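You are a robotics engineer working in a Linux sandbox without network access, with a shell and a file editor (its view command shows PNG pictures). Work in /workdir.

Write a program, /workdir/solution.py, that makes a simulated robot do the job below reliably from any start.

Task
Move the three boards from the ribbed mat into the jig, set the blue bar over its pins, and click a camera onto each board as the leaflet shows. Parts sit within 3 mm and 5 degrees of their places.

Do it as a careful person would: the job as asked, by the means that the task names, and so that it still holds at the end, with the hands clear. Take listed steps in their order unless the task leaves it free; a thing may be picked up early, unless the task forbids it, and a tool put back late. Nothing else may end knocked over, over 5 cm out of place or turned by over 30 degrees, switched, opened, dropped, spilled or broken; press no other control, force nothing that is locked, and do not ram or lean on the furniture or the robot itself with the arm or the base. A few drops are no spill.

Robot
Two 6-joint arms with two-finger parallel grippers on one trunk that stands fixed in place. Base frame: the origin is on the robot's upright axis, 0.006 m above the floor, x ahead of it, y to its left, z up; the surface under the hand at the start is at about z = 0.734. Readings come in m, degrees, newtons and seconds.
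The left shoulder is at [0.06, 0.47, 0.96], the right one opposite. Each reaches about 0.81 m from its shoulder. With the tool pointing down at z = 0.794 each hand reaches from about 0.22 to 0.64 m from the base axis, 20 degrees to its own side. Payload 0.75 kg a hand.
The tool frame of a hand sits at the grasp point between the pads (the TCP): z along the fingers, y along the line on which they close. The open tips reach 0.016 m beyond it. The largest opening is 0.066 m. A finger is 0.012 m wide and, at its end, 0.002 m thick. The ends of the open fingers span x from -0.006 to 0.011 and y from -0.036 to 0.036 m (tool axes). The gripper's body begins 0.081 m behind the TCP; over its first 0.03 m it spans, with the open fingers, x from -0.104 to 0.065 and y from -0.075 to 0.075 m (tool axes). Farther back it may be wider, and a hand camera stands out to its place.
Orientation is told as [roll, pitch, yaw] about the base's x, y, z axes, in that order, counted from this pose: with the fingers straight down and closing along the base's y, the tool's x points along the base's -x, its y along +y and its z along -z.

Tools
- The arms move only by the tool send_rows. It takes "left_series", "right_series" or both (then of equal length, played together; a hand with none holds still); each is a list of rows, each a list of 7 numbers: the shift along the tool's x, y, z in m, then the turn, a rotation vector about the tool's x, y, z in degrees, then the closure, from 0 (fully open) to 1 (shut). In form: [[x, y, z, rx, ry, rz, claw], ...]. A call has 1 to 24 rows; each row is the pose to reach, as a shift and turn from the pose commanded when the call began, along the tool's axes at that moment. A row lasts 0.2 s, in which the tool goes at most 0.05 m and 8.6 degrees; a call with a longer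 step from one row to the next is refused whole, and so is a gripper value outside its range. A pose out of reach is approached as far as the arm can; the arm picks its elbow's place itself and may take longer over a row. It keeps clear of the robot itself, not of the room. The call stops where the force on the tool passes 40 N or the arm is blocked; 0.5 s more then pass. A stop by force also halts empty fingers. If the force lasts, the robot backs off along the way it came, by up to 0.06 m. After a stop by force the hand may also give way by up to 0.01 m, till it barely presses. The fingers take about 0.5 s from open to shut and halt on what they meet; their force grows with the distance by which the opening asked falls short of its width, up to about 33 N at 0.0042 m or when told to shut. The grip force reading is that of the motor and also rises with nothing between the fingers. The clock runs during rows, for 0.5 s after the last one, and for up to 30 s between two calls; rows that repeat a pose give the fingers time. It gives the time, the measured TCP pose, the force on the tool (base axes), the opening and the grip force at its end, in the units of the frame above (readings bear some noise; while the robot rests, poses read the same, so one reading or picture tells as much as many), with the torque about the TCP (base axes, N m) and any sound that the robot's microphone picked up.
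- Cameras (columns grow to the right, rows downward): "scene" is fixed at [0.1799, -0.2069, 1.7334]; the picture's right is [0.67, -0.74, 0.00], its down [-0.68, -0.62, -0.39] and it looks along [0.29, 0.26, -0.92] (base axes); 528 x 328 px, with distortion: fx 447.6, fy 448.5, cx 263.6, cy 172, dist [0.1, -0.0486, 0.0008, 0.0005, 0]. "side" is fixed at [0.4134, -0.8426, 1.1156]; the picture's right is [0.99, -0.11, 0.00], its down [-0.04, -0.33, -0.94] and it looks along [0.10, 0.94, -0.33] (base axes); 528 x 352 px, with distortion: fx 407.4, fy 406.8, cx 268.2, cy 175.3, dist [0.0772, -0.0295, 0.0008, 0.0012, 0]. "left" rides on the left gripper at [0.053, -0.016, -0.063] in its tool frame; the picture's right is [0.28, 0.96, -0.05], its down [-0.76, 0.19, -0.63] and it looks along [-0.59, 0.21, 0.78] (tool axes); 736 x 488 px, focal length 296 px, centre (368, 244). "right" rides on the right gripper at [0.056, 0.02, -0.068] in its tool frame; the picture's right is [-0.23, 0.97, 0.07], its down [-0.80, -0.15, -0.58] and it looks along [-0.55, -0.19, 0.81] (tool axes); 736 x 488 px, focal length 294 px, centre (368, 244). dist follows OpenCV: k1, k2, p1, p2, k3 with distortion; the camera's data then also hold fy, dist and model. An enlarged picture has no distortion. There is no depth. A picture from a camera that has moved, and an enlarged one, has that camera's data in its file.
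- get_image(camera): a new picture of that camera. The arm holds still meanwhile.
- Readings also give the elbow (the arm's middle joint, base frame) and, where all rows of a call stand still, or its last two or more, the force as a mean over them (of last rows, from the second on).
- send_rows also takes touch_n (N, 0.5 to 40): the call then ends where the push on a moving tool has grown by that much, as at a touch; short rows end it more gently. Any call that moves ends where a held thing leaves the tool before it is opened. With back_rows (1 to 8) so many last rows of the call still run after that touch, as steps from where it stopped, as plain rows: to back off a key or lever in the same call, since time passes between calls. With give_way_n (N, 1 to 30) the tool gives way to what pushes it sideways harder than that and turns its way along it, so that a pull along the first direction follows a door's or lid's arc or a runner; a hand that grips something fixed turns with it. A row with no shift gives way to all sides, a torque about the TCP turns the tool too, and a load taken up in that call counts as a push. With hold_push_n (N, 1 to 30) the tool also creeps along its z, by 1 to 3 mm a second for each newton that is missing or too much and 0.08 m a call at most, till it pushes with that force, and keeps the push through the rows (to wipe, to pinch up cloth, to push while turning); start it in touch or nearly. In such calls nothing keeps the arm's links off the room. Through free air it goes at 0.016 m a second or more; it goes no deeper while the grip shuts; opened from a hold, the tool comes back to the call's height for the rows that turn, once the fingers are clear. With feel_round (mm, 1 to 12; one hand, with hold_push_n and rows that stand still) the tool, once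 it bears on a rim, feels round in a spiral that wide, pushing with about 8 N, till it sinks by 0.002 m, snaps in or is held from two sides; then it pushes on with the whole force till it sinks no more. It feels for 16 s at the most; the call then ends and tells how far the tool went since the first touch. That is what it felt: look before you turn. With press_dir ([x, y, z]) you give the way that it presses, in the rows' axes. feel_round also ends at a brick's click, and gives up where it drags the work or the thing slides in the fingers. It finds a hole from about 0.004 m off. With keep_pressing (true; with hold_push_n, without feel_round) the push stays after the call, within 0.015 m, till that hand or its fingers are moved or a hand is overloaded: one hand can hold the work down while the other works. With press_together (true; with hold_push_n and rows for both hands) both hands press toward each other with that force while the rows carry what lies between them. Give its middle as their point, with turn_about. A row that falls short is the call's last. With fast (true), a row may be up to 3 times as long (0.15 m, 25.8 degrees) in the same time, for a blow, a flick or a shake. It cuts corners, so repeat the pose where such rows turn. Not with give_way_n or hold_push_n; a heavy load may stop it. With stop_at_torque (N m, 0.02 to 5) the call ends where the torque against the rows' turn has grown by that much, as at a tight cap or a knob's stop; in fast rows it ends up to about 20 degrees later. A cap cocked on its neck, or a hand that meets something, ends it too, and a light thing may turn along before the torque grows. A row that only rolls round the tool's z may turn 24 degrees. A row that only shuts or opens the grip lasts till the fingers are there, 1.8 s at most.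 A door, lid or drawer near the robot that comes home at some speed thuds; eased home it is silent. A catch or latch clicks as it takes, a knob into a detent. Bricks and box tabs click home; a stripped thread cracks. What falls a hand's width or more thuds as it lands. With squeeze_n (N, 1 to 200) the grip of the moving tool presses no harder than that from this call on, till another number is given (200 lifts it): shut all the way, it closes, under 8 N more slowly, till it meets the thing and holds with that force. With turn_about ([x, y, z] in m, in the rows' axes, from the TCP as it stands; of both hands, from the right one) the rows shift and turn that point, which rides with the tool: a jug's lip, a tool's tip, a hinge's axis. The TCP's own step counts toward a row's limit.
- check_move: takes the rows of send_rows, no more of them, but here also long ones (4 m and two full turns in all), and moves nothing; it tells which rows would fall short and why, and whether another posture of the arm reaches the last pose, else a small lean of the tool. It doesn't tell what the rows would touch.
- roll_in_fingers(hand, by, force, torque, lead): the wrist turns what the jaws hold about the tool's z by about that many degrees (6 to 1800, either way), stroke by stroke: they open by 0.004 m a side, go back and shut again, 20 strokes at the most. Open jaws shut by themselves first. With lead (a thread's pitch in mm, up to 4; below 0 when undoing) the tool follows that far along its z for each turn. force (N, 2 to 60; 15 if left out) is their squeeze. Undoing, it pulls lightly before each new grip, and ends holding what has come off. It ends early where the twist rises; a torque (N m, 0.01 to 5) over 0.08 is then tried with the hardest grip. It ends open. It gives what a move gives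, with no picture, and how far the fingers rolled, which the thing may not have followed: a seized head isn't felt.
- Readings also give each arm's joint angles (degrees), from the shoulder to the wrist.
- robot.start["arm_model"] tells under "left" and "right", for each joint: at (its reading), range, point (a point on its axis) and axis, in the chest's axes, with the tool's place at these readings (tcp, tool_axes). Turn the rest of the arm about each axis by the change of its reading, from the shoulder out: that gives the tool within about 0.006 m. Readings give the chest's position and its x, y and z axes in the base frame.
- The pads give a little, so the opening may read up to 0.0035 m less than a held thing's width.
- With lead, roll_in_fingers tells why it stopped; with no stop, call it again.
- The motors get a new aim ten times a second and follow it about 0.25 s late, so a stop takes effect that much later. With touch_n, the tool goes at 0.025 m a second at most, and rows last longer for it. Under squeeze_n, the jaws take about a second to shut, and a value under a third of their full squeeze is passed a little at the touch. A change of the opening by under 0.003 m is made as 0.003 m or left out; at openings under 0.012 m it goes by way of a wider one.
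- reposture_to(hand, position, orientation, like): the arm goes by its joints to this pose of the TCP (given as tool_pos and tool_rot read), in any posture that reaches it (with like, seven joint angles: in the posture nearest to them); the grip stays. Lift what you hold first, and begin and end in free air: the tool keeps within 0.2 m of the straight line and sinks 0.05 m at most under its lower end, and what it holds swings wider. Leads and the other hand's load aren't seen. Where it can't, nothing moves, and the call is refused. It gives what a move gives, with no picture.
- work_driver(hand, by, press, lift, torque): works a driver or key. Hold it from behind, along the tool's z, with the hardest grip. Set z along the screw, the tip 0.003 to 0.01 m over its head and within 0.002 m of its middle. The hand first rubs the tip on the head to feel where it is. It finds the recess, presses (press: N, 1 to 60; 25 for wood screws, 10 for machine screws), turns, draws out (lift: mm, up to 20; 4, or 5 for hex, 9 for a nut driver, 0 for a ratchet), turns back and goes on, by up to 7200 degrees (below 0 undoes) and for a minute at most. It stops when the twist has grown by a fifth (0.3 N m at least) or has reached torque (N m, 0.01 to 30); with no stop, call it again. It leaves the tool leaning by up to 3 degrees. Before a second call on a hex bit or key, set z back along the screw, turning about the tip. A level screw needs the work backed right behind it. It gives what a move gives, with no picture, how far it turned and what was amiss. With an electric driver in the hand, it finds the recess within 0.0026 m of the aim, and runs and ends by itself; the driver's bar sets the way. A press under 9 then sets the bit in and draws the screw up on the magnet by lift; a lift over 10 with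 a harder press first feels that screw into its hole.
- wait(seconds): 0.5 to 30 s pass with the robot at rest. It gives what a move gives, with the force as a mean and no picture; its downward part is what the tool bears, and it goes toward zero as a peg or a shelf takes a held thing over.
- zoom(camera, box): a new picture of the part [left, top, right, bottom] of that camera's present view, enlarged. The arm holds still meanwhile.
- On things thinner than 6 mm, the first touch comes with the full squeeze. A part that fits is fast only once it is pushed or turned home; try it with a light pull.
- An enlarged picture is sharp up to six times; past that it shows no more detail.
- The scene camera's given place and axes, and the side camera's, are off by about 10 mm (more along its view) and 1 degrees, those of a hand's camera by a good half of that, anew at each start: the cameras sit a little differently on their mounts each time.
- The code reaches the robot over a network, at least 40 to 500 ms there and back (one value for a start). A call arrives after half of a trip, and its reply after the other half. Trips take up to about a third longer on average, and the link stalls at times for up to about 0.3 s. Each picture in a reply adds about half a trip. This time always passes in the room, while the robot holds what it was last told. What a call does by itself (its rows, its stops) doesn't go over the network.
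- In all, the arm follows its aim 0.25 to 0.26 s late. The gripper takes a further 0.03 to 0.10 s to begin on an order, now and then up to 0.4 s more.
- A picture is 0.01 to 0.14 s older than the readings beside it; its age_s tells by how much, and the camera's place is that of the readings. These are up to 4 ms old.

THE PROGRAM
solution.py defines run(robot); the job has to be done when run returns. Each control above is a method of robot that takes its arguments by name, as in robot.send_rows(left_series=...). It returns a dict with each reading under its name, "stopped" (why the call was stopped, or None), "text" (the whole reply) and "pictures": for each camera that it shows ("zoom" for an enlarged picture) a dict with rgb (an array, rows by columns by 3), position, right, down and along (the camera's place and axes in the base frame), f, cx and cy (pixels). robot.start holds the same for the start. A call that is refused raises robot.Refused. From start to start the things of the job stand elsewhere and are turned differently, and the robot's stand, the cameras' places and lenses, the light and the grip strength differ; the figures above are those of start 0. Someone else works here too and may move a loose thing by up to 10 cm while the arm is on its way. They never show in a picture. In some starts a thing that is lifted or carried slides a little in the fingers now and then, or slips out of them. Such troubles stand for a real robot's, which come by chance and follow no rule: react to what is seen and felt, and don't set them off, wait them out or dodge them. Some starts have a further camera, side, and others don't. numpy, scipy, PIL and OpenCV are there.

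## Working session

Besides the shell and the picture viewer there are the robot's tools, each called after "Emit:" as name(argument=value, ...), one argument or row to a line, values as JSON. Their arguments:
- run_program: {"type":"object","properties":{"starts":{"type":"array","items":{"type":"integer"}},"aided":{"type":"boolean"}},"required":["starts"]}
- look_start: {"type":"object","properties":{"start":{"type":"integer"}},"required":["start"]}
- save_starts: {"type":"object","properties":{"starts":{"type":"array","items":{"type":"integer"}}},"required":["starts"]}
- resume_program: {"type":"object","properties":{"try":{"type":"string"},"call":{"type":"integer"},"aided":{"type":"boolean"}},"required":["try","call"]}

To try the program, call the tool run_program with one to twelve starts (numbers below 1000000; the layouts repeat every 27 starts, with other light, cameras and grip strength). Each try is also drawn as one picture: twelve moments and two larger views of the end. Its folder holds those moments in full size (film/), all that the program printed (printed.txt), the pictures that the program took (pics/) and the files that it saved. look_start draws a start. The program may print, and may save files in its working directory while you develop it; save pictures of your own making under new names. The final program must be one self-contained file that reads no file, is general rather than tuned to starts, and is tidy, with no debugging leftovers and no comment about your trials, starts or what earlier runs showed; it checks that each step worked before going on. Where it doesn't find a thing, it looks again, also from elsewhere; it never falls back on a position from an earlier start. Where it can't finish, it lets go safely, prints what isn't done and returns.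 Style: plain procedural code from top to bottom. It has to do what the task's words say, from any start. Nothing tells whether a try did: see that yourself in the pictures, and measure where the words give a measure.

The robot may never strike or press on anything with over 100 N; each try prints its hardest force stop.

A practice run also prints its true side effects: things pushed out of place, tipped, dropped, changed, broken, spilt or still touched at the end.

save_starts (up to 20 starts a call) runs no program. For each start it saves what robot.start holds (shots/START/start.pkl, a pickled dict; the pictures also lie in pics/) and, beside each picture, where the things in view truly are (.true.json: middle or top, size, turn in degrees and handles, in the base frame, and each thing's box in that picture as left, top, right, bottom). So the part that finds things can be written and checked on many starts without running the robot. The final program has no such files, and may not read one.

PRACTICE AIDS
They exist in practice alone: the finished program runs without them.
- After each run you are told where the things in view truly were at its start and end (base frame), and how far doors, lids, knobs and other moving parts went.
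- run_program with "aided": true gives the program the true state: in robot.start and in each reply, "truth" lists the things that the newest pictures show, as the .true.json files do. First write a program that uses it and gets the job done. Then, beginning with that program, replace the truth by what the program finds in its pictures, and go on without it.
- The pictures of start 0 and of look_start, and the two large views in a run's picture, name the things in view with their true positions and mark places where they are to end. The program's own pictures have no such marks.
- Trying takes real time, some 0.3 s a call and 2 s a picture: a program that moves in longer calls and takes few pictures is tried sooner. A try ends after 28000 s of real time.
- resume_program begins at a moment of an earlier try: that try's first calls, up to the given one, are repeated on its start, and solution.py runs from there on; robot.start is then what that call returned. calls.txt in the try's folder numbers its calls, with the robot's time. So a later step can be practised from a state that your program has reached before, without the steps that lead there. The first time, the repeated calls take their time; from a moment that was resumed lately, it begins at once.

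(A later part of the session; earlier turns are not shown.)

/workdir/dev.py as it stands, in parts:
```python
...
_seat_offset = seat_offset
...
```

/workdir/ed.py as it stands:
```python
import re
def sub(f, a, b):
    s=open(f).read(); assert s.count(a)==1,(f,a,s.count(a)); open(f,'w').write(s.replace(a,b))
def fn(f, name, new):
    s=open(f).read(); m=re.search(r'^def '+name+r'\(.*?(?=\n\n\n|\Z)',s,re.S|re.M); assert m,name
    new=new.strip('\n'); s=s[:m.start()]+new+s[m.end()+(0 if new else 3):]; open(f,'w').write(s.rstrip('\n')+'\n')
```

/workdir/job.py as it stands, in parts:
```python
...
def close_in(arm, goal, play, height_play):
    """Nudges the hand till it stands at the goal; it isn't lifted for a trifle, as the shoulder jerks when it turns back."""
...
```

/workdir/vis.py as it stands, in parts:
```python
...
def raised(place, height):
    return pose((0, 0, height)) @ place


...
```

```bash
cd /workdir && sed -n 1,300p job.py
```

```text
from mot import *

# ---------------------------------------------------------------- the things of the job
# Boxes are x0, x1, y0, y1, z0, z1 in the thing's own frame. A grip is the hand's pose in that frame.


def make_grips(x, low, leans, flips=(0, 180), ends=(0,)):
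    """Grips across the thing's y axis, with the fingers' lowest corner at x and low."""
    return np.array([pose(turn=(0, 0, end)) @ pose((x + corner, 0, low + abs(corner)), (0, -lean, 0)) @ pose(turn=(0, 0, flip)) @ DOWN
                     for lean, corner in zip(leans, 5 * np.sin(np.radians(leans))) for flip in flips for end in ends])


def laying_out(*steps):
    """A lifted board's printer hangs from its hinge, so the board comes down nose up and backwards to lay it out."""
    return [pose((61 + ahead, 0, height), (0, -tilt, 0)) @ pose((-61, 0, 0)) for ahead, height, tilt in steps]


BOARD = {"name": "board", "stages": [(BOARD_ROUGH, 1.5), (BOARD_FINE, .3)], "tops": (20, 45), "foot": 6.3, "apart": 45, "field": 150,
         "boxes": [(-62, 61, -31, 31, -5.5, 4), (61, 130, -41, 41, -5.5, 35), (61, 100, -41, 41, -66, 0)],
         "width": 61, "opening": WIDEST, "squeeze": 200, "travel": 145, "descent": (12, 7), "play": .6, "seating": ((7, 2), (7, 4)), "proud": 1.2, "sway": 2, "rolls": (0, 3, -3, 6, -6),
         "way_in": laying_out((25, 62, 15), (0, 42, 8), (0, 24, 0)),
         "way_down": laying_out((70, 80, 15), (30, 52, 15), (0, 31, 0), (0, 15, 0)),
         "grips": make_grips(4, -4.2, range(-15, 46, 5))}
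BAR = {"name": "bar", "stages": [(BAR_EDGES, 2), (BAR_EDGES, .6)], "tops": (17, 45), "foot": 17, "apart": 100, "field": 200,
       "boxes": [(-152, 152, -8, 8, -17, 0)],
       "width": 16, "opening": 36, "squeeze": 200, "travel": 110, "descent": (30, 26), "play": .6, "seating": ((5, 2), (5, 3), (5, 4)), "proud": 2, "sway": .05, "rolls": (0, 5, -5, 10, -10, 15, -15),
       "way_in": [pose((0, 0, 54)), pose((0, 0, 38))], "way_down": [pose((0, 0, 20))],
       "grips": make_grips(-70, -10, range(0, 16, 5), flips=(180,), ends=(0, 180))}
CAMERA = {"name": "camera", "stages": [(MODULE_EDGES, .5), (MODULE_EDGES, .2)], "tops": (9, 28, 47), "foot": .3, "apart": 25, "field": 70,
          "boxes": [(-17.4, -13.5, -8.1, 3.1, -.3, .9), (-13.5, -4, -3.1, 3.1, -.3, .4), (-4.2, 4.2, -4.2, 4.2, -.3, 4.5)],
          "width": 8.3, "opening": 22, "squeeze": 32, "travel": 95, "descent": (5,), "play": .7, "seating": ((9, 0), (14, 0), (19, 2)), "proud": 1.5, "sway": 2, "rolls": (0, 4, -4, 8, -8, 12, -12),
          "way_in": [pose((0, 0, 28)), pose((0, 0, 12))], "way_down": [pose((0, 0, 18))],
          "grips": make_grips(0, .8, range(-30, 51, 5))}
JIG = {"name": "jig", "stages": [(JIG_EDGES, 3), (JIG_EDGES, .6)], "posts": JIG_POSTS, "covers": [], "tops": (8,), "apart": 100, "sway": 2,
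       "boxes": [(-106, 106, -156, 156, -8, 21), (-86, -70, 134, 150, 0, 44), (-86, -70, -150, -134, 0, 44)]}
REST = {"name": "module rest", "stages": [(REST_EDGES, 2), (REST_EDGES, .7)], "tops": (15,), "apart": 100, "sway": 2,
        "boxes": [(-48, 48, -52, 52, -15, 0)]}
IN_SLOT = [pose((-30, y, 16)) for y in SLOTS]
ON_PINS = [pose((-77.8, 0, 32), (0, 0, turn)) for turn in (90, -90)]
ON_BOARD = pose((46.77, -5.02, 1.35))
PLATFORM = (np.eye(4), (-500, 185, -800, 800, 0, 842))
BEHIND_JIG = (160, 600, -900, 900, 0, 300)
MAT_UNDER_BOARD = (-80, 80, -50, 50, -20, -6)
BENCH_POINTS = [(490, 230), (500, -100), (340, -150), (500, -340), (350, 90), (500, 80), (430, 380), (380, -380), (600, 330), (600, -420)]
TRAVEL_HEIGHT = 100
TRIES = 16


def corners_of(box):
    return np.array(list(product(box[:2], box[2:4], box[4:])))


def offset_between(a, b):
    """Distance and angle between two poses."""
    return norm((a - b)[:3, 3]), norm(turn_of(inv(a) @ b))


def things_of(cell, kind):
    return [thing for thing in cell["things"] if thing["kind"]["name"] == kind["name"]]


# ---------------------------------------------------------------- planning


def obstacles(cell, but=None):
    return cell["fixed"] + [(thing["place"], box) for thing in cell["things"] if thing is not but for box in thing["kind"]["boxes"]]


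def clearance(places, points, blocks):
    """For each of the places, how near the points that ride on it come to any block."""
    room = np.full(len(places), 100.0)
    for frame, (x0, x1, y0, y1, _, top) in blocks:
        relative = inv(frame) @ places
        x, y, z = np.swapaxes(relative[:, :3, :3] @ points.T + relative[:, :3, 3:], 0, 1)
        room = np.minimum(room, np.max([x0 - x, x - x1, y0 - y, y - y1, z - top], axis=0).min(1))
    return room


def hand_points(opening):
    body = [(x, side * y, -depth) for side in (1, -1)
            for x, y, depth in ((28, 75, 80), (-28, 75, 80), (28, 45, 80), (-28, 45, 80), (-106, 25, 111), (-85, 25, 118),
                                (56, 28, 72), (66, 28, 88))]
    return np.vstack([body] + [finger_corners(opening, side, (25, 40, 55)) for side in (1, -1)])


def outline_points(kind):
    return np.array([(x, y, box[4]) for box in kind["boxes"] for x in np.linspace(*box[:2], 7) for y in np.linspace(*box[2:4], 3)])


def backed_off(hands, height):
    """Hand poses that much higher: the first 30 mm straight up, the rest half way back along the fingers."""
    hands = np.array(hands)
    slant = np.maximum(np.asarray(height) - 30, 0)[..., None] / 2
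    hands[..., :2, 3] += slant * hands[..., :2, 2] / hands[..., 2:3, 2]
    hands[..., 2, 3] += height
    return hands


def aloft(cell, hands, height=TRAVEL_HEIGHT):
    return backed_off(hands, np.maximum(cell["bench"] + height - hands[..., 2, 3], 0))


def strain(cell, side, thing, places, grips, way=()):
    """Grows as taking the thing, or putting it by that way, brings the hand near the arm's limits or other things."""
    kind = thing["kind"]
    stations = [places @ step @ grips for step in (*way[:1], np.eye(4))]
    reach = np.min([spare_reach(side, hands) for hands in stations + [aloft(cell, stations[0], kind["travel"])]], axis=0)
    room = np.min([clearance(hands, hand_points(kind["opening"]), obstacles(cell, thing)) for hands in stations], axis=0)
    return np.exp(np.minimum((12 - reach) / 5, 20)) + np.exp(np.minimum((8 - room) / 4, 20))


def awkwardness(grips):
    """Fingers that stand upright hold best, and a camera that looks straight down sees best."""
    lean, slant = np.degrees(np.arccos(np.clip(-grips[:, 2, :3] @ [[0, -.6], [0, 0], [1, .8]], -1, 1))).T
    return (lean / 40) ** 2 + (slant / 42) ** 4


def eased(cell, side, thing, place, grips, way=()):
    """For each grip, the least strain with the thing at the place, and the sideways tilt that gives it."""
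    rolls = thing["kind"]["rolls"]
    tilts = np.array([pose(turn=(roll, 0, 0)) for roll in rolls])
    costs = np.array([(roll / 3) ** 2 + strain(cell, side, thing, place @ tilt, grips, way) for roll, tilt in zip(rolls, tilts)])
    return costs.min(0), tilts[costs.argmin(0)]


def winding(side, hands):
    """The turn of the wrist's last joint, scaled so that a change of it counts as a cost."""
    return joints_for(side, hands.reshape(-1, 4, 4))[:, 5] / 200


def free_spots(cell, thing):
    """Places on the bare bench for the thing, and how cramped each is."""
    kind = thing["kind"]
    spots = np.array([pose((x, y, cell["bench"] + kind["foot"]), (0, 0, yaw))
                      for x in range(250, 480, 20) for y in range(-300, 301, 25) for yaw in range(0, 360, 15)])
    blocks = [block for block in obstacles(cell, thing) if block is not cell["floor"]]
    room = np.min([clearance(spots @ pose((ahead, 0, 0)), outline_points(kind) * (1, 1, 0) - (0, 0, 50), blocks)
                   for ahead in (0, kind["way_down"][0][0, 3] * 0.6)], axis=0)
    free = room >= min(15, room.max())
    return spots[free], np.exp((30 - room[free]) / 8)


def plan(cell, thing, seats):
    """The best arm and grip for moving the thing, and its seat; or a free spot, if it has to be taken anew there."""
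    kind = thing["kind"]
    if "grip" in thing:
        grips, takes = np.array([thing["grip"], *kind["grips"]]), {(thing["side"], 0): 0}
    else:
        grips = kind["grips"]
        takes = {(side, i): cost for side in SHOULDERS
                 for i, cost in enumerate(awkwardness(grips) + eased(cell, side, thing, thing["place"], grips)[0])}
    puts, ways = [], []
    for side, seat in product(SHOULDERS, seats):
        goal = cell["jig"]["place"] @ seat
        wound = winding(side, goal @ grips)
        carrying = abs(wound - winding(side, thing["place"] @ grips)) + 6 * thing.get("misses", 0)
        for i, cost in enumerate(awkwardness(grips) + eased(cell, side, thing, goal, grips, kind["way_in"])[0]):
            puts.append((cost, side, i, wound[i]))
            ways.append({"cost": takes.get((side, i), np.inf) + carrying[i] + cost, "side": side, "grip": grips[i], "seat": seat})
    relay_cost = 4 + 4 * thing.get("relays", 0) + 4 * ("grip" in thing)
    if min(way["cost"] for way in ways) > min(takes.values()) + min(puts)[0] + relay_cost:
        spots, cramped = free_spots(cell, thing)
        onward = np.min([cost + strain(cell, side, thing, spots, grips[i]) + abs(wound - winding(side, spots @ grips[i]))
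                         for cost, side, i, wound in sorted(puts)[:5]], axis=0)
        for side, i in sorted(takes, key=takes.get)[:8]:
            carrying = abs(winding(side, spots @ grips[i]) - winding(side, thing["place"] @ grips[i]))
            costs = takes[side, i] + carrying + strain(cell, side, thing, spots, grips[i], kind["way_down"]) + cramped + onward
            ways.append({"cost": relay_cost + costs.min(), "side": side, "grip": grips[i], "spot": spots[costs.argmin()]})
    return min(ways, key=lambda way: way["cost"])


# ---------------------------------------------------------------- moving about


def travel(cell, arm, goal, height=TRAVEL_HEIGHT, load=()):
    """Takes the hand to the goal at travel height, turning it round in the open if need be."""
    side = arm["side"]
    if arm["hand"][2, 3] < cell["bench"] + height - 15:
        withdraw(cell, arm, height)
    start, routes = arm["hand"], []
    for spin in (0, 1, -1):
        routes.append(direct := between(start, goal, 30, spin))
        for skip in (0, len(direct) // 4):
            turning = np.array(direct[skip:len(direct) - skip])
            turning[:, :2, 3] = 390, 0.6 * SHOULDERS[side][1]
            routes.append([*between(start, turning[0], 30), *turning[1:], *between(turning[-1], goal, 30)])
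    points = np.vstack([hand_points(arm["width"]), *load])

    def merit(route):
        hands = np.array([start, *route])
        jump = abs(np.diff(joints_for(side, hands), axis=0)).max()
        return min(10, spare_reach(side, hands[1:]).min(), clearance(hands[1:], points, cell["fixed"]).min(), 40 - jump) - len(route) / 20

    drive(arm, joints_for(side, np.array(max(routes, key=merit))), 45)


def withdraw(cell, arm, height):
    glide(arm, raised(arm["hand"], 30), aloft(cell, arm["hand"], max(height, arm["hand"][2, 3] + 31 - cell["bench"])))


def park(cell, arm):
    place = pose((300, 1.1 * SHOULDERS[arm["side"]][1], 950)) @ DOWN
    if offset_between(arm["hand"], place)[0] > 30:
        travel(cell, arm, place)


def use(cell, side):
    """The arm of that side, with the other one out of its way."""
    park(cell, cell["arms"]["left" if side == "right" else "right"])
    return cell["arms"][side]


def lower(arm, distance, step):
    """Lowers the hand till it bears on something; tells whether it does."""
    start = arm["hand"]
    while start[2, 3] - arm["hand"][2, 3] < distance:
        height = arm["hand"][2, 3]
        nudge(arm, raised(start, height - start[2, 3] - step), free=False)
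        if height - arm["hand"][2, 3] < step / 2:
            return True
    return False


# ---------------------------------------------------------------- looking


def sight(arm, kind, guesses, reach, twist, cover=None):
    """Looks closely for a thing near the guesses; gives its pose and how well it was made out."""
    edges = kind["stages"][-1][0]
    view = look(arm, apply(guesses[0], np.vstack([edges[:, :3] + (x, y, 0) for x in (-reach, reach) for y in (-reach, reach)])))
    for box in cover["kind"]["boxes"] if cover else ():
        hide(view, apply(cover["place"], corners_of(box)))
    return home_in(view, kind, guesses, reach, twist)


def locate(arm, thing, reach, twist=4, cover=None, others=()):
    """Brings the thing's place up to date; others are further poses that it may have."""
    guesses = [raised(thing["place"], height) for height in (0, -10, 10) if abs(height) < reach]
    place, share = sight(arm, thing["kind"], [*guesses, *others], reach, twist, cover)
    if share < 0.45:
        raise Mishap(f"the {thing['kind']['name']} was not seen where it was expected")
    thing["place"] = place


def on_sample_card(view, place):
    ring = pixels(view, apply(inv(view["pose"]) @ place, disc(0, 0, -5, 39, YELLOW, 36)[None, :, :3]))
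    red, green, blue = sample(view["rgb"], ring)[0].T
    return np.sum((blue < 0.58 * green) & (red > 0.9 * green) & (red < 1.24 * green)) >= 4


def discover(cell, arm, view, kind, centre, reach, count):
    """Adds things of the kind that the view shows, each checked in an enlarged picture, till that many are known."""
    shape, grain = kind["stages"][0]
    for guess in scan(view, shape, centre, reach, 180, grain * (1 + (reach > 150) / 2), 2 * count):
        known = things_of(cell, kind)
        place, share = fit([(view, shape)], guess, grain * np.array([4, 3, 2, 1.4, 1]), (15, 15, 8, kind["sway"], 2, 10))
        if len(known) < count and share > 0.6 and all(
                offset_between(thing["place"], place)[0] > max(kind["apart"], 45 * ("seat" in thing)) for thing in known):
            place, share = sight(arm, kind, [place, place @ pose(turn=(0, 0, 180))], 5 * grain, 5)
            if share > 0.55 and not on_sample_card(view, place):
                cell["things"].append({"kind": kind, "place": place})


def overlook(cell, side, point, height):
    """Brings the hand to where its camera looks down on the point."""
    arm = use(cell, side)
    x, y = point - SHOULDERS[side][:2]
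    out = np.clip(np.hypot(x, y) - 0.25 * height, 260, 560 - 0.2 * height)
    open_to(arm, WIDEST)
    travel(cell, arm, pose((*SHOULDERS[side][:2], cell["bench"] + height), (0, 0, np.degrees(np.arctan2(y, x))))
           @ pose((out, 0, 0)) @ DOWN)
    return arm


def survey(cell, wanted, points, reach, side=None):
    """Looks round one point after another till the wanted number of each kind is known; tells whether it is."""
    for point in np.array(points):
        if all(len(things_of(cell, kind)) >= count for kind, count in wanted):
            break
        arm = overlook(cell, side or ("left" if point[1] > 0 else "right"), point, min(reach + 80, 280))
        centre = pose((*point, cell["bench"]))
        view = look(arm, apply(centre, corners_of((-reach - 15, reach + 15) * 2 + (0, 15))))
        for kind, count in wanted:
            for top in kind["tops"] if "jig" in cell else kind["tops"][:1]:
                if len(things_of(cell, kind)) < count:
                    discover(cell, arm, view, kind, raised(centre, top), reach, count)
    return all(len(things_of(cell, kind)) >= count for kind, count in wanted)


def search(cell, kind, count, place, side=None):
    """Looks for that many further things of the kind at the place and all round it; gives those found."""
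    known = len(things_of(cell, kind))
    points = [place[:2, 3] + 1.3 * kind["field"] * np.array(step) for step in sorted(product((0, -1, 1), repeat=2), key=norm)]
    survey(cell, [(kind, known + count)], points, kind["field"], side)
    return things_of(cell, kind)[known:]


# ---------------------------------------------------------------- handling
```

```bash
cd /workdir && sed -n 300,570p job.py
```

```text
def close_in(arm, goal, play, height_play):
    """Nudges the hand till it stands at the goal; it isn't lifted for a trifle, as the shoulder jerks when it turns back."""
    sunk = 0
    for slack in np.geomspace(1, 2.5, 14):
        nudge(arm, raised(goal, sunk))
        *aside, above = (arm["hand"] - goal)[:3, 3]
        if norm(aside) < slack * play and abs(above) < np.sqrt(slack) * height_play:
            return
        if above > 8:
            break
        sunk = above if -height_play < above < 0 else 0
    raise Mishap("the hand did not get to its goal")


def grasp(cell, arm, thing, grip):
    kind = thing["kind"]
    tilt = eased(cell, arm["side"], thing, thing["place"], grip[None])[1][0]
    grip = tilt @ grip
    open_to(arm, WIDEST)
    travel(cell, arm, aloft(cell, thing["place"] @ grip))
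    locate(arm, thing, 32, 10)
    glide(arm, backed_off(thing["place"] @ grip, 40))
    locate(arm, thing, 8)
    open_to(arm, kind["opening"])
    glide(arm, raised(thing["place"] @ grip, 12))
    locate(arm, thing, 4)
    close_in(arm, raised(thing["place"] @ grip, 6), 1.5, 2)
    locate(arm, thing, 2, 2)
    close_in(arm, thing["place"] @ grip, 1.7, 0.9)
    set_opening(arm, 0, squeeze_n=kind["squeeze"])
    thing.update(grip=inv(thing["place"] @ tilt) @ arm["hand"], side=arm["side"])
    check_hold(arm, thing)


def holds(arm, thing):
    return abs(arm["width"] - thing["kind"]["width"] + 1) < 3.5


def check_hold(arm, thing):
    """Measures how the thing sits in the fingers; it may have slid or turned between them."""
    if not holds(arm, thing):
        raise Mishap(f"the {thing['kind']['name']} is not in the fingers")
    thing["place"], *turned = (arm["hand"] @ pose(turn=(0, turn, 0)) @ inv(thing["grip"]) for turn in (0, 7, -7, 14, -14, 21, -21))
    locate(arm, thing, 5, others=turned)
    thing["grip"] = inv(thing["place"]) @ arm["hand"]


def carry(cell, arm, thing, goal):
    kind, grip = thing["kind"], thing["grip"]
    travel(cell, arm, aloft(cell, goal @ grip, kind["travel"]), kind["travel"], [apply(inv(grip), outline_points(kind))])


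def let_go(arm, thing):
    """Beside a snapped camera the fingers have little room and would lift its board, so they first slide out backwards."""
    bear_down(arm, 0)
    grip = thing.pop("grip")
    thing.update(place=arm["hand"] @ inv(grip), misses=0)
    if snapped(arm):
        set_opening(arm, arm["width"] + 3.4)
        glide(arm, thing["place"] @ pose((-9, 0, 0)) @ grip)
    else:
        set_opening(arm, thing["kind"]["opening"])
    glide(arm, raised(arm["hand"], 30))


def set_down(cell, arm, thing, spot):
    way = thing["kind"]["way_down"]
    carry(cell, arm, thing, spot @ way[0])
    glide(arm, *(spot @ step @ thing["grip"] for step in way))
    if not lower(arm, 40, 5):
        raise Mishap("the bench was not felt")
    let_go(arm, thing)
    thing["relays"] = thing.get("relays", 0) + 1


def snapped(arm):
    return "snap" in arm["heard"]


def seat_offset(arm, thing, jig, seat, reach):
    """How the thing lies to its seat, both seen from where the hand stands."""
    if "grip" in thing:
        check_hold(arm, thing)
    else:
        locate(arm, thing, reach)
    locate(arm, jig, reach, 2 + reach / 5, thing)
    return inv(jig["place"] @ seat) @ thing["place"]


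def press_home(arm, thing, jig, seat, vigour):
    """Presses the held thing down; tells whether a camera is heard to snap in, or another thing seen to touch its seat."""
    kind = thing["kind"]
    for force, radius in kind["seating"]:
        bear_down(arm, vigour * force)
        if radius and not snapped(arm):
            rattle(arm, vigour * radius)
        if snapped(arm):
            return True
        if kind is not CAMERA:
            offset = seat_offset(arm, thing, jig, seat, 3)
            lowest = apply(offset, corners_of(kind["boxes"][0]) * (.8, .8, 0))[:, 2].min()
            if lowest < kind["proud"] and norm(offset[:2, 3]) < 1 + kind["proud"]:
                return True
    return False


def tilted_seat(cell, thing, seat):
    """The seat, tilted sideways where that brings it within the arm's reach."""
    return seat @ eased(cell, thing["side"], thing, cell["jig"]["place"] @ seat, thing["grip"][None], thing["kind"]["way_in"])[1][0]


def bring_over(cell, arm, thing, seat):
    """Carries the held thing to just above its seat, unless it all but lies there; gives the seat as the hand can reach it."""
    kind, jig = thing["kind"], cell["jig"]
    if offset_between(jig["place"] @ seat, thing["place"])[0] < 35:
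        distance, angle = offset_between(np.eye(4), seat_offset(arm, thing, jig, seat, 32))
        if distance < 9 and angle < 12:
            return tilted_seat(cell, thing, seat)
    carry(cell, arm, thing, jig["place"] @ tilted_seat(cell, thing, seat) @ kind["way_in"][0])
    seat_offset(arm, thing, jig, seat, 32 + 10 * thing.get("misses", 0))
    goal = tilted_seat(cell, thing, seat)
    for steps in (kind["way_in"][:1], kind["way_in"][1:]):
        glide(arm, *(jig["place"] @ goal @ step @ thing["grip"] for step in steps))
        seat_offset(arm, thing, jig, seat, 8)
    return goal


def set_in(cell, arm, thing, seat):
    """Puts the held thing on its seat in the jig, guided by the hand's camera."""
    kind, jig, goal = thing["kind"], cell["jig"], bring_over(cell, arm, thing, seat)
    for vigour in (1, 1.2, 1.4, 1.6):
        for height in kind["descent"]:
            close_in(arm, raised(jig["place"] @ goal @ thing["grip"], height), kind["play"] + (height - kind["descent"][-1]) / 5, 2)
            seat_offset(arm, thing, jig, seat, 2)
        nudge(arm, raised(jig["place"] @ goal @ thing["grip"], -0.5), free=False)
        if press_home(arm, thing, jig, seat, vigour):
            break
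        bear_down(arm, 0)
    else:
        raise Mishap(f"the {kind['name']} does not go home")
    let_go(arm, thing)
    thing["place"] = jig["place"] @ seat
    set_opening(arm, WIDEST)
    distance, angle = offset_between(np.eye(4), seat_offset(arm, thing, jig, seat, 6))
    if distance > 1 + kind["proud"] or angle > 4:
        raise Mishap(f"the {kind['name']} is not on its seat")


def recover(cell, arm, thing):
    """Gets the hand clear after a mishap and looks for the thing if it is lost; gives a list of what there is to go on with."""
    kind = thing["kind"]
    if "grip" in thing and (snapped(arm) or not holds(arm, thing)):
        let_go(arm, thing)
    withdraw(cell, arm, kind["travel"])
    take_aim(arm)
    if "grip" in thing:
        thing.update(place=arm["hand"] @ inv(thing["grip"]), misses=thing.get("misses", 0) + 1)
    if "grip" in thing or snapped(arm):
        return [thing]
    cell["things"] = [other for other in cell["things"] if other is not thing]
    return search(cell, kind, 1, thing["place"], arm["side"])


def bring(cell, kind, seats, chosen=()):
    """Brings the handiest thing of the kind to one of the seats, by way of the bench if no one grip suits both ends.

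    Gives the thing, and whether it was seen on its seat: a camera that has snapped in is never taken off again."""
    upset = False
    for _ in range(TRIES):
        try:
            if upset:
                chosen = recover(cell, arm, thing)
                if snapped(arm):
                    break
            things, upset = chosen or [thing for thing in things_of(cell, kind) if "seat" not in thing], False
            if not things:
                survey(cell, [(kind, len(things_of(cell, kind)) + 1)], BENCH_POINTS, 2 * kind["field"])
                continue
            way, thing = min(((plan(cell, thing, seats), thing) for thing in things), key=lambda pair: pair[0]["cost"])
            arm, upset = use(cell, way["side"]), True
            arm["heard"] = ""
            if "grip" not in thing:
                grasp(cell, arm, thing, way["grip"])
            if "seat" in way:
                set_in(cell, arm, thing, way["seat"])
            else:
                set_down(cell, arm, thing, way["spot"])
            chosen, upset = [thing], False
            if "seat" in way:
                break
        except Mishap as mishap:
            print("Trying again, as", mishap)
    else:
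        raise Mishap(f"no {kind['name']} could be put in its place")
    thing["seat"] = way["seat"]
    return thing, not upset


def load_jig(jig, thing, added):
    """A seated thing hides some of the jig's edges, while the added ones, its own, from now on help to find the jig."""
    kind, seen = jig["kind"], inv(jig["place"]) @ thing["place"]
    thing["seat"] = seat = pose((*seen[:2, 3], thing["seat"][2, 3]), (0, 0, yaw_of(seen)))
    jig["kind"] = {**kind, "covers": kind["covers"] + [(seat, box) for box in thing["kind"]["boxes"]],
                   "stages": [(np.vstack([edges, moved(more, seat)]), min(grain, 2)) for (edges, grain), more in zip(kind["stages"], added)]}


# ---------------------------------------------------------------- the job


def set_up(cell):
    for arm in cell["arms"].values():
        take_aim(arm)
        park(cell, arm)
    for side, arm in cell["arms"].items():
        if not calibrate(arm) and not any(calibrate(overlook(cell, side, point, 200)) for point in np.array(BENCH_POINTS[:5])):
            raise Mishap(f"the {side} fingers were not made out")
    if not survey(cell, [(BOARD, 3), (JIG, 1), (BAR, 1), (REST, 1)], BENCH_POINTS, 300):
        raise Mishap("not all things were found")
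    cell["jig"] = things_of(cell, JIG)[0]
    cell["bench"] = np.mean([thing["place"][2, 3] - thing["kind"]["tops"][0] for thing in cell["things"]])
    cell["floor"] = (np.eye(4), (-2000, 2000, -2000, 2000, 0, cell["bench"]))
    cell["fixed"] += [cell["floor"], (cell["jig"]["place"], BEHIND_JIG)]
    cell["fixed"] += [(pose((ahead, 0, 0)) @ board["place"], MAT_UNDER_BOARD) for board in things_of(cell, BOARD) for ahead in (0, 60)]


def work(cell, undone):
    for seat in IN_SLOT[sum("seat" in board for board in things_of(cell, BOARD)):]:
        load_jig(cell["jig"], bring(cell, BOARD, [seat])[0], (BOARD_ROUGH, np.vstack([BOARD_ROUGH, BOARD_FINE])))
        undone.pop(0)
    if "seat" not in things_of(cell, BAR)[0]:
        load_jig(cell["jig"], bring(cell, BAR, ON_PINS)[0], (BAR_EDGES[::3], BAR_EDGES[:0]))
        undone.pop(0)
    if not things_of(cell, CAMERA):
        search(cell, CAMERA, 4, things_of(cell, REST)[0]["place"])
    boards = sorted(things_of(cell, BOARD), key=lambda board: -board["seat"][1, 3])
    for board in boards[sum("seat" in camera for camera in things_of(cell, CAMERA)):]:
        if not bring(cell, CAMERA, [board["seat"] @ ON_BOARD])[1]:
            board["place"] = cell["jig"]["place"] @ board["seat"]
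            bring(cell, BOARD, [board["seat"]], [board])
        undone.pop(0)


def clear_hands(cell):
    """Puts down what is still held and takes both hands out of the way."""
    for thing in cell["things"]:
        if "grip" in thing:
            spots, cramped = free_spots(cell, thing)
            costs = cramped + strain(cell, thing["side"], thing, spots, thing["grip"], thing["kind"]["way_down"])
            set_down(cell, cell["arms"][thing["side"]], thing, spots[costs.argmin()])
    for arm in cell["arms"].values():
        park(cell, arm)


def run(robot):
    cell = {"arms": {side: make_arm(robot, side) for side in SHOULDERS}, "things": [], "bench": 740.0, "fixed": [PLATFORM]}
    undone = ["board 1", "board 2", "board 3", "the bar", "camera 1", "camera 2", "camera 3"]
    try:
        set_up(cell)
        work(cell, undone)
    except Mishap as mishap:
        print("Giving up, as", mishap)
    try:
        clear_hands(cell)
    except Mishap as mishap:
        print("The hands are not clear, as", mishap)
    print("Not done: " + ", ".join(undone) if undone else "Done.")
```

```bash
cd /workdir && cat dev.py x.py build.py kp.sh lg.sh ov.py redo.py dry.py
```

```text
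# ======== development hooks
import sys as _sys, pickle as _pickle, os as _os, traceback as _tb, time as _time
np.set_printoptions(suppress=True, precision=1, linewidth=200)
_n = [0]; _calls = [0]; _os.makedirs('ov', exist_ok=True)
_home_in = home_in
def _draw(view, shape, place, reach):
    im = np.clip(view['rgb'], 0, 255).astype(np.uint8); im[view['open'] == 0] = im[view['open'] == 0] // 2 + np.uint8((40, 0, 0))
    pts, edge, across, found = match_edges(view, shape, place, reach)
    if len(pts):
        at = pixels(view, apply(inv(view['pose']) @ place, pts)); good = found & (abs(((at - edge) * across).sum(1)) < 1.3)
        for (x, y), g in zip(at, good): cv2.circle(im, (int(round(x * 8)), int(round(y * 8))), 10, (0, 255, 0) if g else (255, 0, 255), -1, 16, 3)
    return im
def home_in(view, kind, guess, reach, twist):
    stages = kind['stages']; place, share = _home_in(view, kind, guess, reach, twist); _n[0] += 1; d = inv(guess[0]) @ place
    f = _sys._getframe(); names = []
    while f: names.append(f.f_code.co_name); f = f.f_back
    who = '<'.join([x for x in names[1:7] if x not in ('sight', 'locate', 'run', '_run', 'bring', 'seat_offset')][:1])
    _log(f"  #{_n[0]} c{_calls[0]} {kind['name']} {who} r{reach} q{share:.2f} d{d[:3, 3]} {turn_of(d)}")
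    cv2.imwrite(f'ov/{_n[0]}.jpg', _draw(view, shape_from(apply(inv(place), view['pose'][:3, 3]), stages[-1][0], kind), place, stages[-1][1])[..., ::-1])
    _pickle.dump((dict(view, rgb=cv2.imencode('.png', np.clip(view['rgb'] + .5, 0, 255).astype(np.uint8))[1], open=cv2.imencode('.png', view['open'])[1]), kind if kind['name'] == 'jig' else kind['name'], guess, reach, twist, None, place, share), open(f'ov/{_n[0]}.pkl', 'wb'))
    return place, share
def _log(*a):
    with open('log.txt', 'a') as f: _print(*a, file=f)
_print = print
def print(*a):
    _log(*a)
    if isinstance(a[0], str) and a[0][:1].isupper(): _print(f'c{_calls[0]}', ' '.join(map(str, a)).replace('Trying again, as ', '').replace('arm was stopped: stopped in ', '').replace('; the commanded pose is now the measured one', '')[:100])
_drive = drive; _moves = []
def drive(arm, angles, step, free=True):
    m = dict(side=arm['side'], q0=joints_now(arm), want=np.array(angles), step=step, free=free, aim0=arm['aim'], trim=arm['trim'].copy(), hold='grip' in str([t.keys() for t in _cell.get('things', [])]))
    _drive(arm, angles, step, free); m.update(q1=joints_now(arm), aim1=arm['aim']); _moves.append(m); _pickle.dump(_moves, open('moves.pkl', 'wb'))
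_cell = {}
_set_up = set_up
def set_up(cell):
    global _cell
    _cell = cell; _set_up(cell)
_nudge = nudge
def nudge(arm, goal, free=True):
    d = (goal - arm['hand'])[:3, 3]; _nudge(arm, goal, free)
    _log(f"    nudge c{_calls[0]} {d} miss {(arm['hand'] - goal)[:3, 3]} spare {spare_reach(arm['side'], arm['hand'][None])} F{arm['reply'][arm['side'] + '_contact_force']} w{arm['width']:.1f}")
class _Robot:
    def __init__(s, r): s.r = r; s.start = r.start; s.Refused = r.Refused
    def __getattr__(s, k):
        def call(**kw):
            _calls[0] += 1; rep = getattr(s.r, k)(**kw)
            extra = [l for l in rep['text'].split('\n') if any(w in l.lower() for w in ('sound', 'heard', 'click', 'thud'))]
            if extra or rep.get('stopped'): _log('    !!', _calls[0], extra, rep.get('stopped'))
            return rep
        return call
KINDS = {k['name']: k for k in (BOARD, BAR, CAMERA, JIG, REST)}
def checkpoint(cell, label=''):
    state = dict(cell, jig=None, things=[dict(t, kind=t['kind']['name'], **({'stages': t['kind']['stages'], 'covers': t['kind']['covers']} if t['kind']['name'] == 'jig' else {})) for t in cell['things']],
                 arms={s: {k: v for k, v in a.items() if k not in ('robot', 'lens', 'reply')} | {'lens': {'f': a['lens']['f'], 'centre': a['lens']['centre'], 'shape': a['lens']['open'].shape}} for s, a in cell['arms'].items()})
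    _pickle.dump(state, open(f'state{_calls[0]}.pkl', 'wb')); _log(f'== state {_calls[0]} {label} cpu {_time.process_time():.0f}')
def restore(robot):
    global _cell
    import base64
    cell = _cell = _pickle.loads(base64.b64decode(_STATE)); _calls[0] = _CALL
    for t in cell['things']: t['kind'] = dict(JIG, stages=t.pop('stages'), covers=t.pop('covers')) if 'stages' in t else KINDS[t['kind']]
    for a in cell['arms'].values():
        a['robot'] = robot; a['lens']['open'] = np.ones(a['lens']['shape'], np.uint8)
    cell['jig'] = things_of(cell, JIG)[0]
    reply = robot.wait(seconds=0.5)
    for a in cell['arms'].values(): note(a, reply)
    return cell
_bring = bring
def bring(cell, kind, *a):
    checkpoint(cell, kind['name']); return _bring(cell, kind, *a)
_set_in = set_in
def set_in(cell, *a):
    checkpoint(cell, 'set_in'); return _set_in(cell, *a)
_run = run
def run(robot):
    t = _time.time()
    try: _run(_Robot(robot))
    except Exception: _log(_tb.format_exc()); _print(_tb.format_exc()[-300:])
    _print('real', round(_time.time() - t), 'cpu', round(_time.process_time()))
_s = [0]
def snap(arm, cam='side', size=110, dz=-20):
    r = arm['robot']; p = r.start['pictures'].get(cam) or r.start['pictures']['scene']; cam = cam if cam in r.start['pictures'] else 'scene'
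    v = make_view(p); loc = apply(inv(v['pose']), arm['hand'][:3, 3] + (0, 0, dz)); u = pixels(v, loc); h, w = p['rgb'].shape[:2]
    e = np.array([1, h / w]) * max(size * v['f'] / loc[2], w / 12); c = np.clip(u - e, 0, np.array([w, h]) - 2 * e)
    im = r.zoom(camera=cam, box=[*c.tolist(), *(c + 2 * e).tolist()])['pictures']['zoom']['rgb']; _s[0] += 1
    cv2.imwrite(f'ov/{1000 + _s[0]}.jpg', im[..., ::-1]); _log(f'  snap {1000 + _s[0]}')
TRIES = 12
_seat_offset = seat_offset
def seat_offset(arm, thing, *a):
    d = _seat_offset(arm, thing, *a); _log(_sys._getframe(1).f_code.co_name if 'grip' in thing else 'check', thing['kind']['name'], d[:3, 3], turn_of(d)); return d
_rattle = rattle
def rattle(arm, r):
    z = arm['hand'][:3, 3]; _rattle(arm, r); _log(f"    rattle c{_calls[0]} {r:.1f} moved {arm['hand'][:3, 3] - z}")
_fit = fit
def fit(sights, *a):
    r = _fit(sights, *a)
    if len(sights) == 2: _log(f'calibrate q{r[1]:.2f}')
    return r
_glide = glide
def glide(arm, *goals):
    z = arm['hand'][:3, 3]; _glide(arm, *goals)
    if _sys._getframe(1).f_code.co_name == 'let_go': _log(f"    out c{_calls[0]} moved {arm['hand'][:3, 3] - z} w{arm['width']:.1f}")
_plan = plan
def plan(cell, thing, seats):
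    way = _plan(cell, thing, seats); g = way['grip']
    _log('plan', thing['kind']['name'], thing['place'][:3, 3], f"cost {way['cost']:.1f}", way['side'], f"lean {np.degrees(np.arctan2(g[0, 2], -g[2, 2])):.0f}", 'flip' if g[0, 0] > 0 else 'normal', ('spot', way['spot'][:3, 3].round().tolist(), round(yaw_of(way['spot']))) if 'spot' in way else '')
    return way
_bear_down = bear_down
def bear_down(arm, force):
    z = arm['hand'][:3, 3]; _bear_down(arm, force)
    if force: _log(f"    press c{_calls[0]} {force:.0f} moved {arm['hand'][:3, 3] - z} F{arm['reply'][arm['side'] + '_contact_force']} q{joints_now(arm)[1:3]} w{arm['width']:.1f}")

PLUG = pose((-15.45, -2.5, 0))
def attempt(cell, arm, thing, seat, goal, forces=(9, 15)):
    jig = cell['jig']
    glide(arm, raised(arm['hand'], 6), raised(jig['place'] @ goal @ thing['grip'], 12)); seat_offset(arm, thing, jig, seat, 8)
    for _ in range(2):
        close_in(arm, raised(jig['place'] @ goal @ thing['grip'], 5), .5, 2); _seat_offset(arm, thing, jig, seat, 2)
    nudge(arm, raised(jig['place'] @ goal @ thing['grip'], -.5), free=False)
    d = inv(PLUG) @ _seat_offset(arm, thing, jig, seat, 2) @ PLUG
    for f in forces:
        if not snapped(arm): bear_down(arm, f)
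    e = inv(PLUG) @ _seat_offset(arm, thing, jig, seat, 2) @ PLUG
    print('X', d[:3, 3], turn_of(d), snapped(arm), e[:3, 3], turn_of(e), arm['reply'][arm['side'] + '_contact_force'][2])
    bear_down(arm, 0)
    return snapped(arm)
def finish(cell, arm, thing, seat):
    let_go(arm, thing); set_opening(arm, WIDEST); thing['place'] = cell['jig']['place'] @ seat
    locate(arm, thing, 8, 25)
    e = inv(PLUG) @ _seat_offset(arm, thing, cell['jig'], seat, 6) @ PLUG; print('Free', e[:3, 3], turn_of(e)); thing['seat'] = seat
def fetch(cell, seat):
    way, thing = min(((plan(cell, t, [seat]), t) for t in things_of(cell, CAMERA) if 'seat' not in t), key=lambda p: p[0]['cost'])
    arm = use(cell, way['side']); arm['heard'] = ''; grasp(cell, arm, thing, way['grip']); return arm, thing
def _run(robot):
    cell = restore(robot); jig = cell['jig']
    seats = [b['seat'] @ ON_BOARD for b in sorted(things_of(cell, BOARD), key=lambda board: -board["seat"][1, 3])]
    thing = [t for t in cell['things'] if 'grip' in t][0]; arm = cell['arms'][thing['side']]
    bring_over(cell, arm, thing, seats[0])
    for yaw in (25, 20, 15, 11, 8, 5, 0):
        if attempt(cell, arm, thing, seats[0], seats[0] @ PLUG @ pose(turn=(0, 0, yaw)) @ inv(PLUG)): break
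    finish(cell, arm, thing, seats[0])
    arm, thing = fetch(cell, seats[1]); bring_over(cell, arm, thing, seats[1])
    attempt(cell, arm, thing, seats[1], seats[1] @ pose((0, 0, 1), (12, 0, 0)), (2,)); arm['heard'] = 'snap'
    finish(cell, arm, thing, seats[1]); arm['heard'] = ''
    g = PLUG @ pose(turn=(0, 0, 35)) @ make_grips(.6, .9, [40], (180,))[0]
    glide(arm, raised(thing['place'] @ g, 30)); locate(arm, thing, 15, 10); open_to(arm, 22)
    glide(arm, raised(thing['place'] @ g, 12)); locate(arm, thing, 6)
    close_in(arm, raised(thing['place'] @ g, 7), 1, 2); locate(arm, thing, 2); set_opening(arm, 0)
    close_in(arm, raised(thing['place'] @ g, 3), .5, 2); nudge(arm, raised(thing['place'] @ g, -1), free=False)
    for f in (5, 9, 14, 19):
        if not snapped(arm): bear_down(arm, f); print('Tamp', f, (inv(thing['place'] @ PLUG) @ arm['hand'] @ inv(g) @ PLUG)[:3, 3], snapped(arm))
    bear_down(arm, 0); glide(arm, raised(arm['hand'], 30)); set_opening(arm, WIDEST)
    e = inv(PLUG) @ _seat_offset(arm, thing, jig, seats[1], 16) @ PLUG; print('Free', e[:3, 3], turn_of(e))
    arm, thing = fetch(cell, seats[2]); bring_over(cell, arm, thing, seats[2])
    for dx in (3.5, -3.5, 2.5, -2.5, 1.7, -1.7, 1, -1, 0):
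        if attempt(cell, arm, thing, seats[2], seats[2] @ pose((dx, 0, 0))): break
    finish(cell, arm, thing, seats[2])
import sys,base64,re
src=open('vis.py').read()+'\n\n'+open('mot.py').read().replace('from vis import *\n\n','')+'\n\n'+open('job.py').read().replace('from mot import *\n\n','')
for extra in sys.argv[1:]:
    if extra.endswith('.pkl'): src+=f"\n_STATE = {base64.b64encode(open(extra,'rb').read())!r}\n_CALL = {re.findall('[0-9]+',extra)[-1]}\n"
    else: src+=open(extra).read()
open('solution.py','w').write(src); compile(src,'solution.py','exec'); print(len(src.split('\n')),'lines')
for r in runs/$1_*; do mkdir -p keep/$(basename $r); cp -r $r/ov $r/log.txt $r/*.pkl keep/$(basename $r)/; done
# lg.sh RUN from to : log lines between calls
awk -v a=$2 -v b=$3 '{if (match($0,/ c[0-9]+ /)) c=substr($0,RSTART+2,RLENGTH-3)+0} c>=a && c<=b' keep/$1/log.txt | sed 's/spare /s/; s/; the commanded.*//; s/  */ /g; s/\[ /[/g; s/ \]/]/g' | cut -c1-125
import sys,cv2,glob
from sm import sheet
run=sorted(glob.glob(f'runs/*{sys.argv[1]}'))[-1]; idx=list(eval(sys.argv[2])); cols=int(sys.argv[3]) if len(sys.argv)>3 else 4
sheet([cv2.imread(f'{run}/ov/{i}.jpg')[...,::-1] for i in idx],'v/a.png',cols,min(1,1600/736/cols),idx)
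"""offline: redo home_in on saved overlays: python redo.py run '(i,j)' cols ; writes v/a.png"""
import sys,pickle,glob
from job import *
from sm import sheet
np.set_printoptions(suppress=True,precision=1)
KINDS={k['name']:k for k in (BOARD,BAR,CAMERA,JIG,REST)}
def draw(view, kind, place):
    shape,reach=kind['stages'][-1]; shape=shape_from(apply(inv(place),view['pose'][:3,3]),shape,kind)
    im = np.clip(view['rgb'], 0, 255).astype(np.uint8); im[view['open'] == 0] = im[view['open'] == 0] // 2 + np.uint8((40, 0, 0))
    pts, edge, across, found = match_edges(view, shape, place, reach)
    if len(pts):
        at = pixels(view, apply(inv(view['pose']) @ place, pts)); good = found & (abs(((at - edge) * across).sum(1)) < 1.3)
        for (x, y), g in zip(at, good): cv2.circle(im, (int(round(x * 8)), int(round(y * 8))), 10, (0, 255, 0) if g else (255, 0, 255), -1, 16, 3)
    return im
def load(run,i):
    run=sorted(glob.glob(f'keep/*{run}')+glob.glob(f'runs/*{run}'))[0]
    v,kind,guess,reach,twist,leeway,place,share=pickle.load(open(f'{run}/ov/{i}.pkl','rb'))
    v['rgb']=cv2.imdecode(v['rgb'],1).astype(np.float32); v['open']=cv2.imdecode(v['open'],0)
    return v,KINDS[kind] if isinstance(kind,str) else kind,guess,reach,twist,place,share
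if __name__=='__main__':
    ims=[];idx=list(eval(sys.argv[2]))
    for i in idx:
        v,kind,guess,reach,twist,place,share=load(sys.argv[1],i)
        p,q=home_in(v,kind,guess,reach,twist); d=inv(guess[0])@p
        print(i,kind['name'],f'q {share:.2f}->{q:.2f}',d[:3,3],turn_of(d),'vs old',(inv(place)@p)[:3,3]); ims.append(draw(v,kind,p))
    cols=int(sys.argv[3]) if len(sys.argv)>3 else 2
    sheet(ims,'v/a.png',cols,min(1,1600/736/cols),idx)
from job import *
from stats import truth
import pickle,sys
np.set_printoptions(suppress=True,precision=0,linewidth=200)
J=pickle.load(open('jigs.pkl','rb'))
def make(i):
    T=truth(i); x,y,yaw,z=J[i]; b=z*1000
    f=lambda n:[t for t in T if n in t['name']]
    P=lambda t,z,off=0:pose((t['centre'][0]*1000,t['centre'][1]*1000,z),(0,0,t['yaw']+off))
    things=[{'kind':JIG,'place':pose((x*1000,y*1000,b+8),(0,0,yaw))}]
    for t in f('terminal board'):
        p=P(t,b+24,90); pr=[np.array(r['centre'][:2])*1000 for r in f('printer')]
        if min(norm(apply(p,(95,0,0))[:2]-q) for q in pr)>min(norm(apply(p,(-95,0,0))[:2]-q) for q in pr): p=P(t,b+24,-90)
        things.append({'kind':BOARD,'place':p})
    things+=[{'kind':BAR,'place':P(t,b+17)} for t in f('hold-down')]
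    mods=[{'kind':CAMERA,'place':P(t,b+15,90)@pose((6.6,0,0))} for t in f('scanner camera')]
    r=f('module rest'); things.append({'kind':REST,'place':P(r[0],b+15) if r else pose((*np.mean([m['place'][:2,3] for m in mods],0),b+15))})
    things+=mods
    cell={'jig':things[0],'things':things,'bench':b,'fixed':[PLATFORM]}
    cell["floor"] = (np.eye(4), (-2000, 2000, -2000, 2000, 0, b))
    cell["fixed"] += [cell["floor"], (things[0]["place"], BEHIND_JIG)]+[(pose((a,0,0))@t["place"], MAT_UNDER_BOARD) for t in things_of(cell, BOARD) for a in (0,60)]
    return cell
def dry(cell,kind,base,seats):
    thing=None; out=''
    for _ in range(4):
        things=[thing] if thing else [t for t in things_of(cell,kind) if 'seat' not in t]
        way,thing=min(((plan(cell,t,[inv(cell['jig']['place'])@base['place']@s for s in seats]),t) for t in things),key=lambda p:p[0]['cost']); g=way['grip']
        out+=f"{way['side'][0].upper()}{np.degrees(np.arctan2(g[0, 2], -g[2, 2])):.0f}{'f' if g[0,0]>0 else 'n'}"
        if 'spot' in way: thing['place']=way['spot']; thing['relays']=thing.get('relays',0)+1; out+=f"({way['spot'][0,3]:.0f},{way['spot'][1,3]:.0f})>"
        else: thing['place']=base['place']@way['seat']; thing['seat']=way['seat']; return thing,out+f"={way['cost']:.0f}"
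    return thing,out+'FAIL'
if __name__=='__main__':
  for i in eval(sys.argv[1]):
    cell=make(i); jig=cell['things'][0]; o=[]; bs=[]
    for seat in IN_SLOT: b,s=dry(cell,BOARD,jig,[seat]); bs.append(b); o.append(s)
    o.append('|'+dry(cell,BAR,jig,ON_PINS)[1]+'|')
    for b in bs: o.append(dry(cell,CAMERA,b,[ON_BOARD])[1])
    print(i,*o,flush=True)
```

```bash
cd /workdir && ls runs | tail -15 && python - <<'E'
from ed import *
sub('x.py',"for yaw in (25, 20, 15, 11, 8, 5, 0):","for yaw in (15, 11, 8, 5, 0):")
sub('x.py',"""        close_in(arm, raised(jig['place'] @ goal @ thing['grip'], 5), .5, 2); _seat_offset(arm, thing, jig, seat, 2)""","""        try: close_in(arm, raised(jig['place'] @ goal @ thing['grip'], 5), .7, 2.5)
        except Mishap: pass
        _seat_offset(arm, thing, jig, seat, 2)""")
sub('x.py',"close_in(arm, raised(thing['place'] @ g, 3), .5, 2)","close_in(arm, raised(thing['place'] @ g, 3), .8, 2)")
E
python build.py dev.py keep/035_start12/state299.pkl x.py
```

```text
032_start15
032_start24
032_start26
032_start3
033_start3
034_start3
035_start12
035_start13
035_start15
035_start20
035_start24
035_start3
035_start6
035_start8
036_start12
1213 lines
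```

Emit:
resume_program(
  try="035_start12",
  call=299,
)

```text
start 12: the program ran to its end; ended at 807 s after 128 calls; force stops 0; side effects: cam module a is still touched; picture: runs/037_start12/film.png
truly, at the start (base frame, m): terminal board middle [0.528, 0.283, 0.763], turned 75.0 degrees; terminal board middle [0.546, 0.175, 0.763], turned 81.0 degrees; terminal board middle [0.539, 0.096, 0.763], turned 82.0 degrees; hold-down bar middle [0.348, 0.104, 0.752], turned 75.0 degrees; scanner camera module middle [0.522, -0.377, 0.761], turned -121.0 degrees; scanner camera module middle [0.496, -0.42, 0.761], turned -110.0 degrees; scanner camera module middle [0.57, -0.408, 0.761], turned -134.0 degrees; scanner camera module middle [0.543, -0.446, 0.761], turned -118.0 degrees; third receipt printer middle [0.444, 0.11, 0.768], turned to -12.9 degrees (shut 0.0, open 40.0); second receipt printer middle [0.452, 0.191, 0.768], turned to -12.9 degrees (shut 0.0, open 40.0); module rest middle [0.534, -0.412, 0.751], turned -124.0 degrees; first receipt printer middle [0.435, 0.309, 0.768], turned to -12.9 degrees (shut 0.0, open 40.0); ribbed foam mat middle [0.568, 0.179, 0.751], turned -84.0 degrees; camera leaflet middle [0.765, -0.224, 0.877], turned -98.0 degrees; carton of sim holders middle [0.728, -0.54, 0.881], turned -109.0 degrees
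truly, at the end (base frame, m): terminal board middle [0.519, -0.061, 0.767], turned -98.0 degrees; terminal board middle [0.507, -0.153, 0.767], turned -98.0 degrees; terminal board middle [0.494, -0.244, 0.767], turned -98.0 degrees; hold-down bar middle [0.458, -0.147, 0.777], turned 82.0 degrees; scanner camera module middle [0.527, -0.257, 0.842], turned -98.0 degrees; scanner camera module middle [0.546, -0.166, 0.773], turned -93.0 degrees; scanner camera module middle [0.57, -0.408, 0.761], turned -134.0 degrees; scanner camera module middle [0.557, -0.074, 0.772], turned -83.0 degrees; third receipt printer middle [0.588, -0.257, 0.78], turned to -0.0 degrees (shut 0.0, open 40.0); second receipt printer middle [0.6, -0.169, 0.78], turned to -0.0 degrees (shut 0.0, open 40.0); module rest middle [0.534, -0.412, 0.751], turned -124.0 degrees; first receipt printer middle [0.612, -0.076, 0.78], turned to -0.0 degrees (shut 0.0, open 40.0); camera leaflet middle [0.765, -0.224, 0.877], turned -98.0 degrees; carton of aerial films middle [0.728, -0.536, 0.826], turned -104.0 degrees; carton of sim holders middle [0.728, -0.54, 0.881], turned -109.0 degrees; carton of coin cells middle [0.728, -0.532, 0.771], turned -99.0 degrees
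truly, parts that move: third receipt printer turns from 0 (shut) to 40 (open) degrees: -12.9 at the start, -12.9 to -0 on the way, -0 at the end; second receipt printer turns from 0 (shut) to 40 (open) degrees: -12.9 at the start, -12.9 to -0 on the way, -0 at the end; first receipt printer turns from 0 (shut) to 40 (open) degrees: -12.9 at the start, -12.9 to 0.1 on the way, -0 at the end
c331 X [ 1.2 -1.9  1.2] [ 1.  -1.1 15. ] True [ 1.  -2.3  0.3] [ 0.3 -0.  15. ] 10.8
c340 Free [ 0.6 -2.4 -0.6] [-0.1  0.  14.6]
c382 X [0.  0.5 1.4] [12.1 -0.7 -0.1] False [0.2 0.7 1.2] [12.5 -0.5  0. ] 4.6
c391 Free [-0.3  0.6  1.5] [-0.   0.2 -5.4]
c401 Tamp 5 [-0.5  0.2 -1.6] False
c402 Tamp 9 [-0.4  0.1 -1.7] False
c403 Tamp 14 [-0.3 -0.1 -1.7] False
c404 Tamp 19 [-0.3 -0.1 -1.7] False
c409 Free [ 1.3 -1.   1.1] [-0.1  0.5  4.3]
seat_offset
    locate(arm, jig, reach, 2 + reach / 5, thing)
    ~~~~~~^^^^^^^^^^^^^^^^^^^^^^^^^^^^^^^^^^^^^^^
  File "solution.py", line 725, in locate
    raise Mishap(f"the {thing['kind']['name']} was not seen where it was expected")
<run_path>.Mishap: the jig was not seen where it was expected

real 178 cpu 17
```

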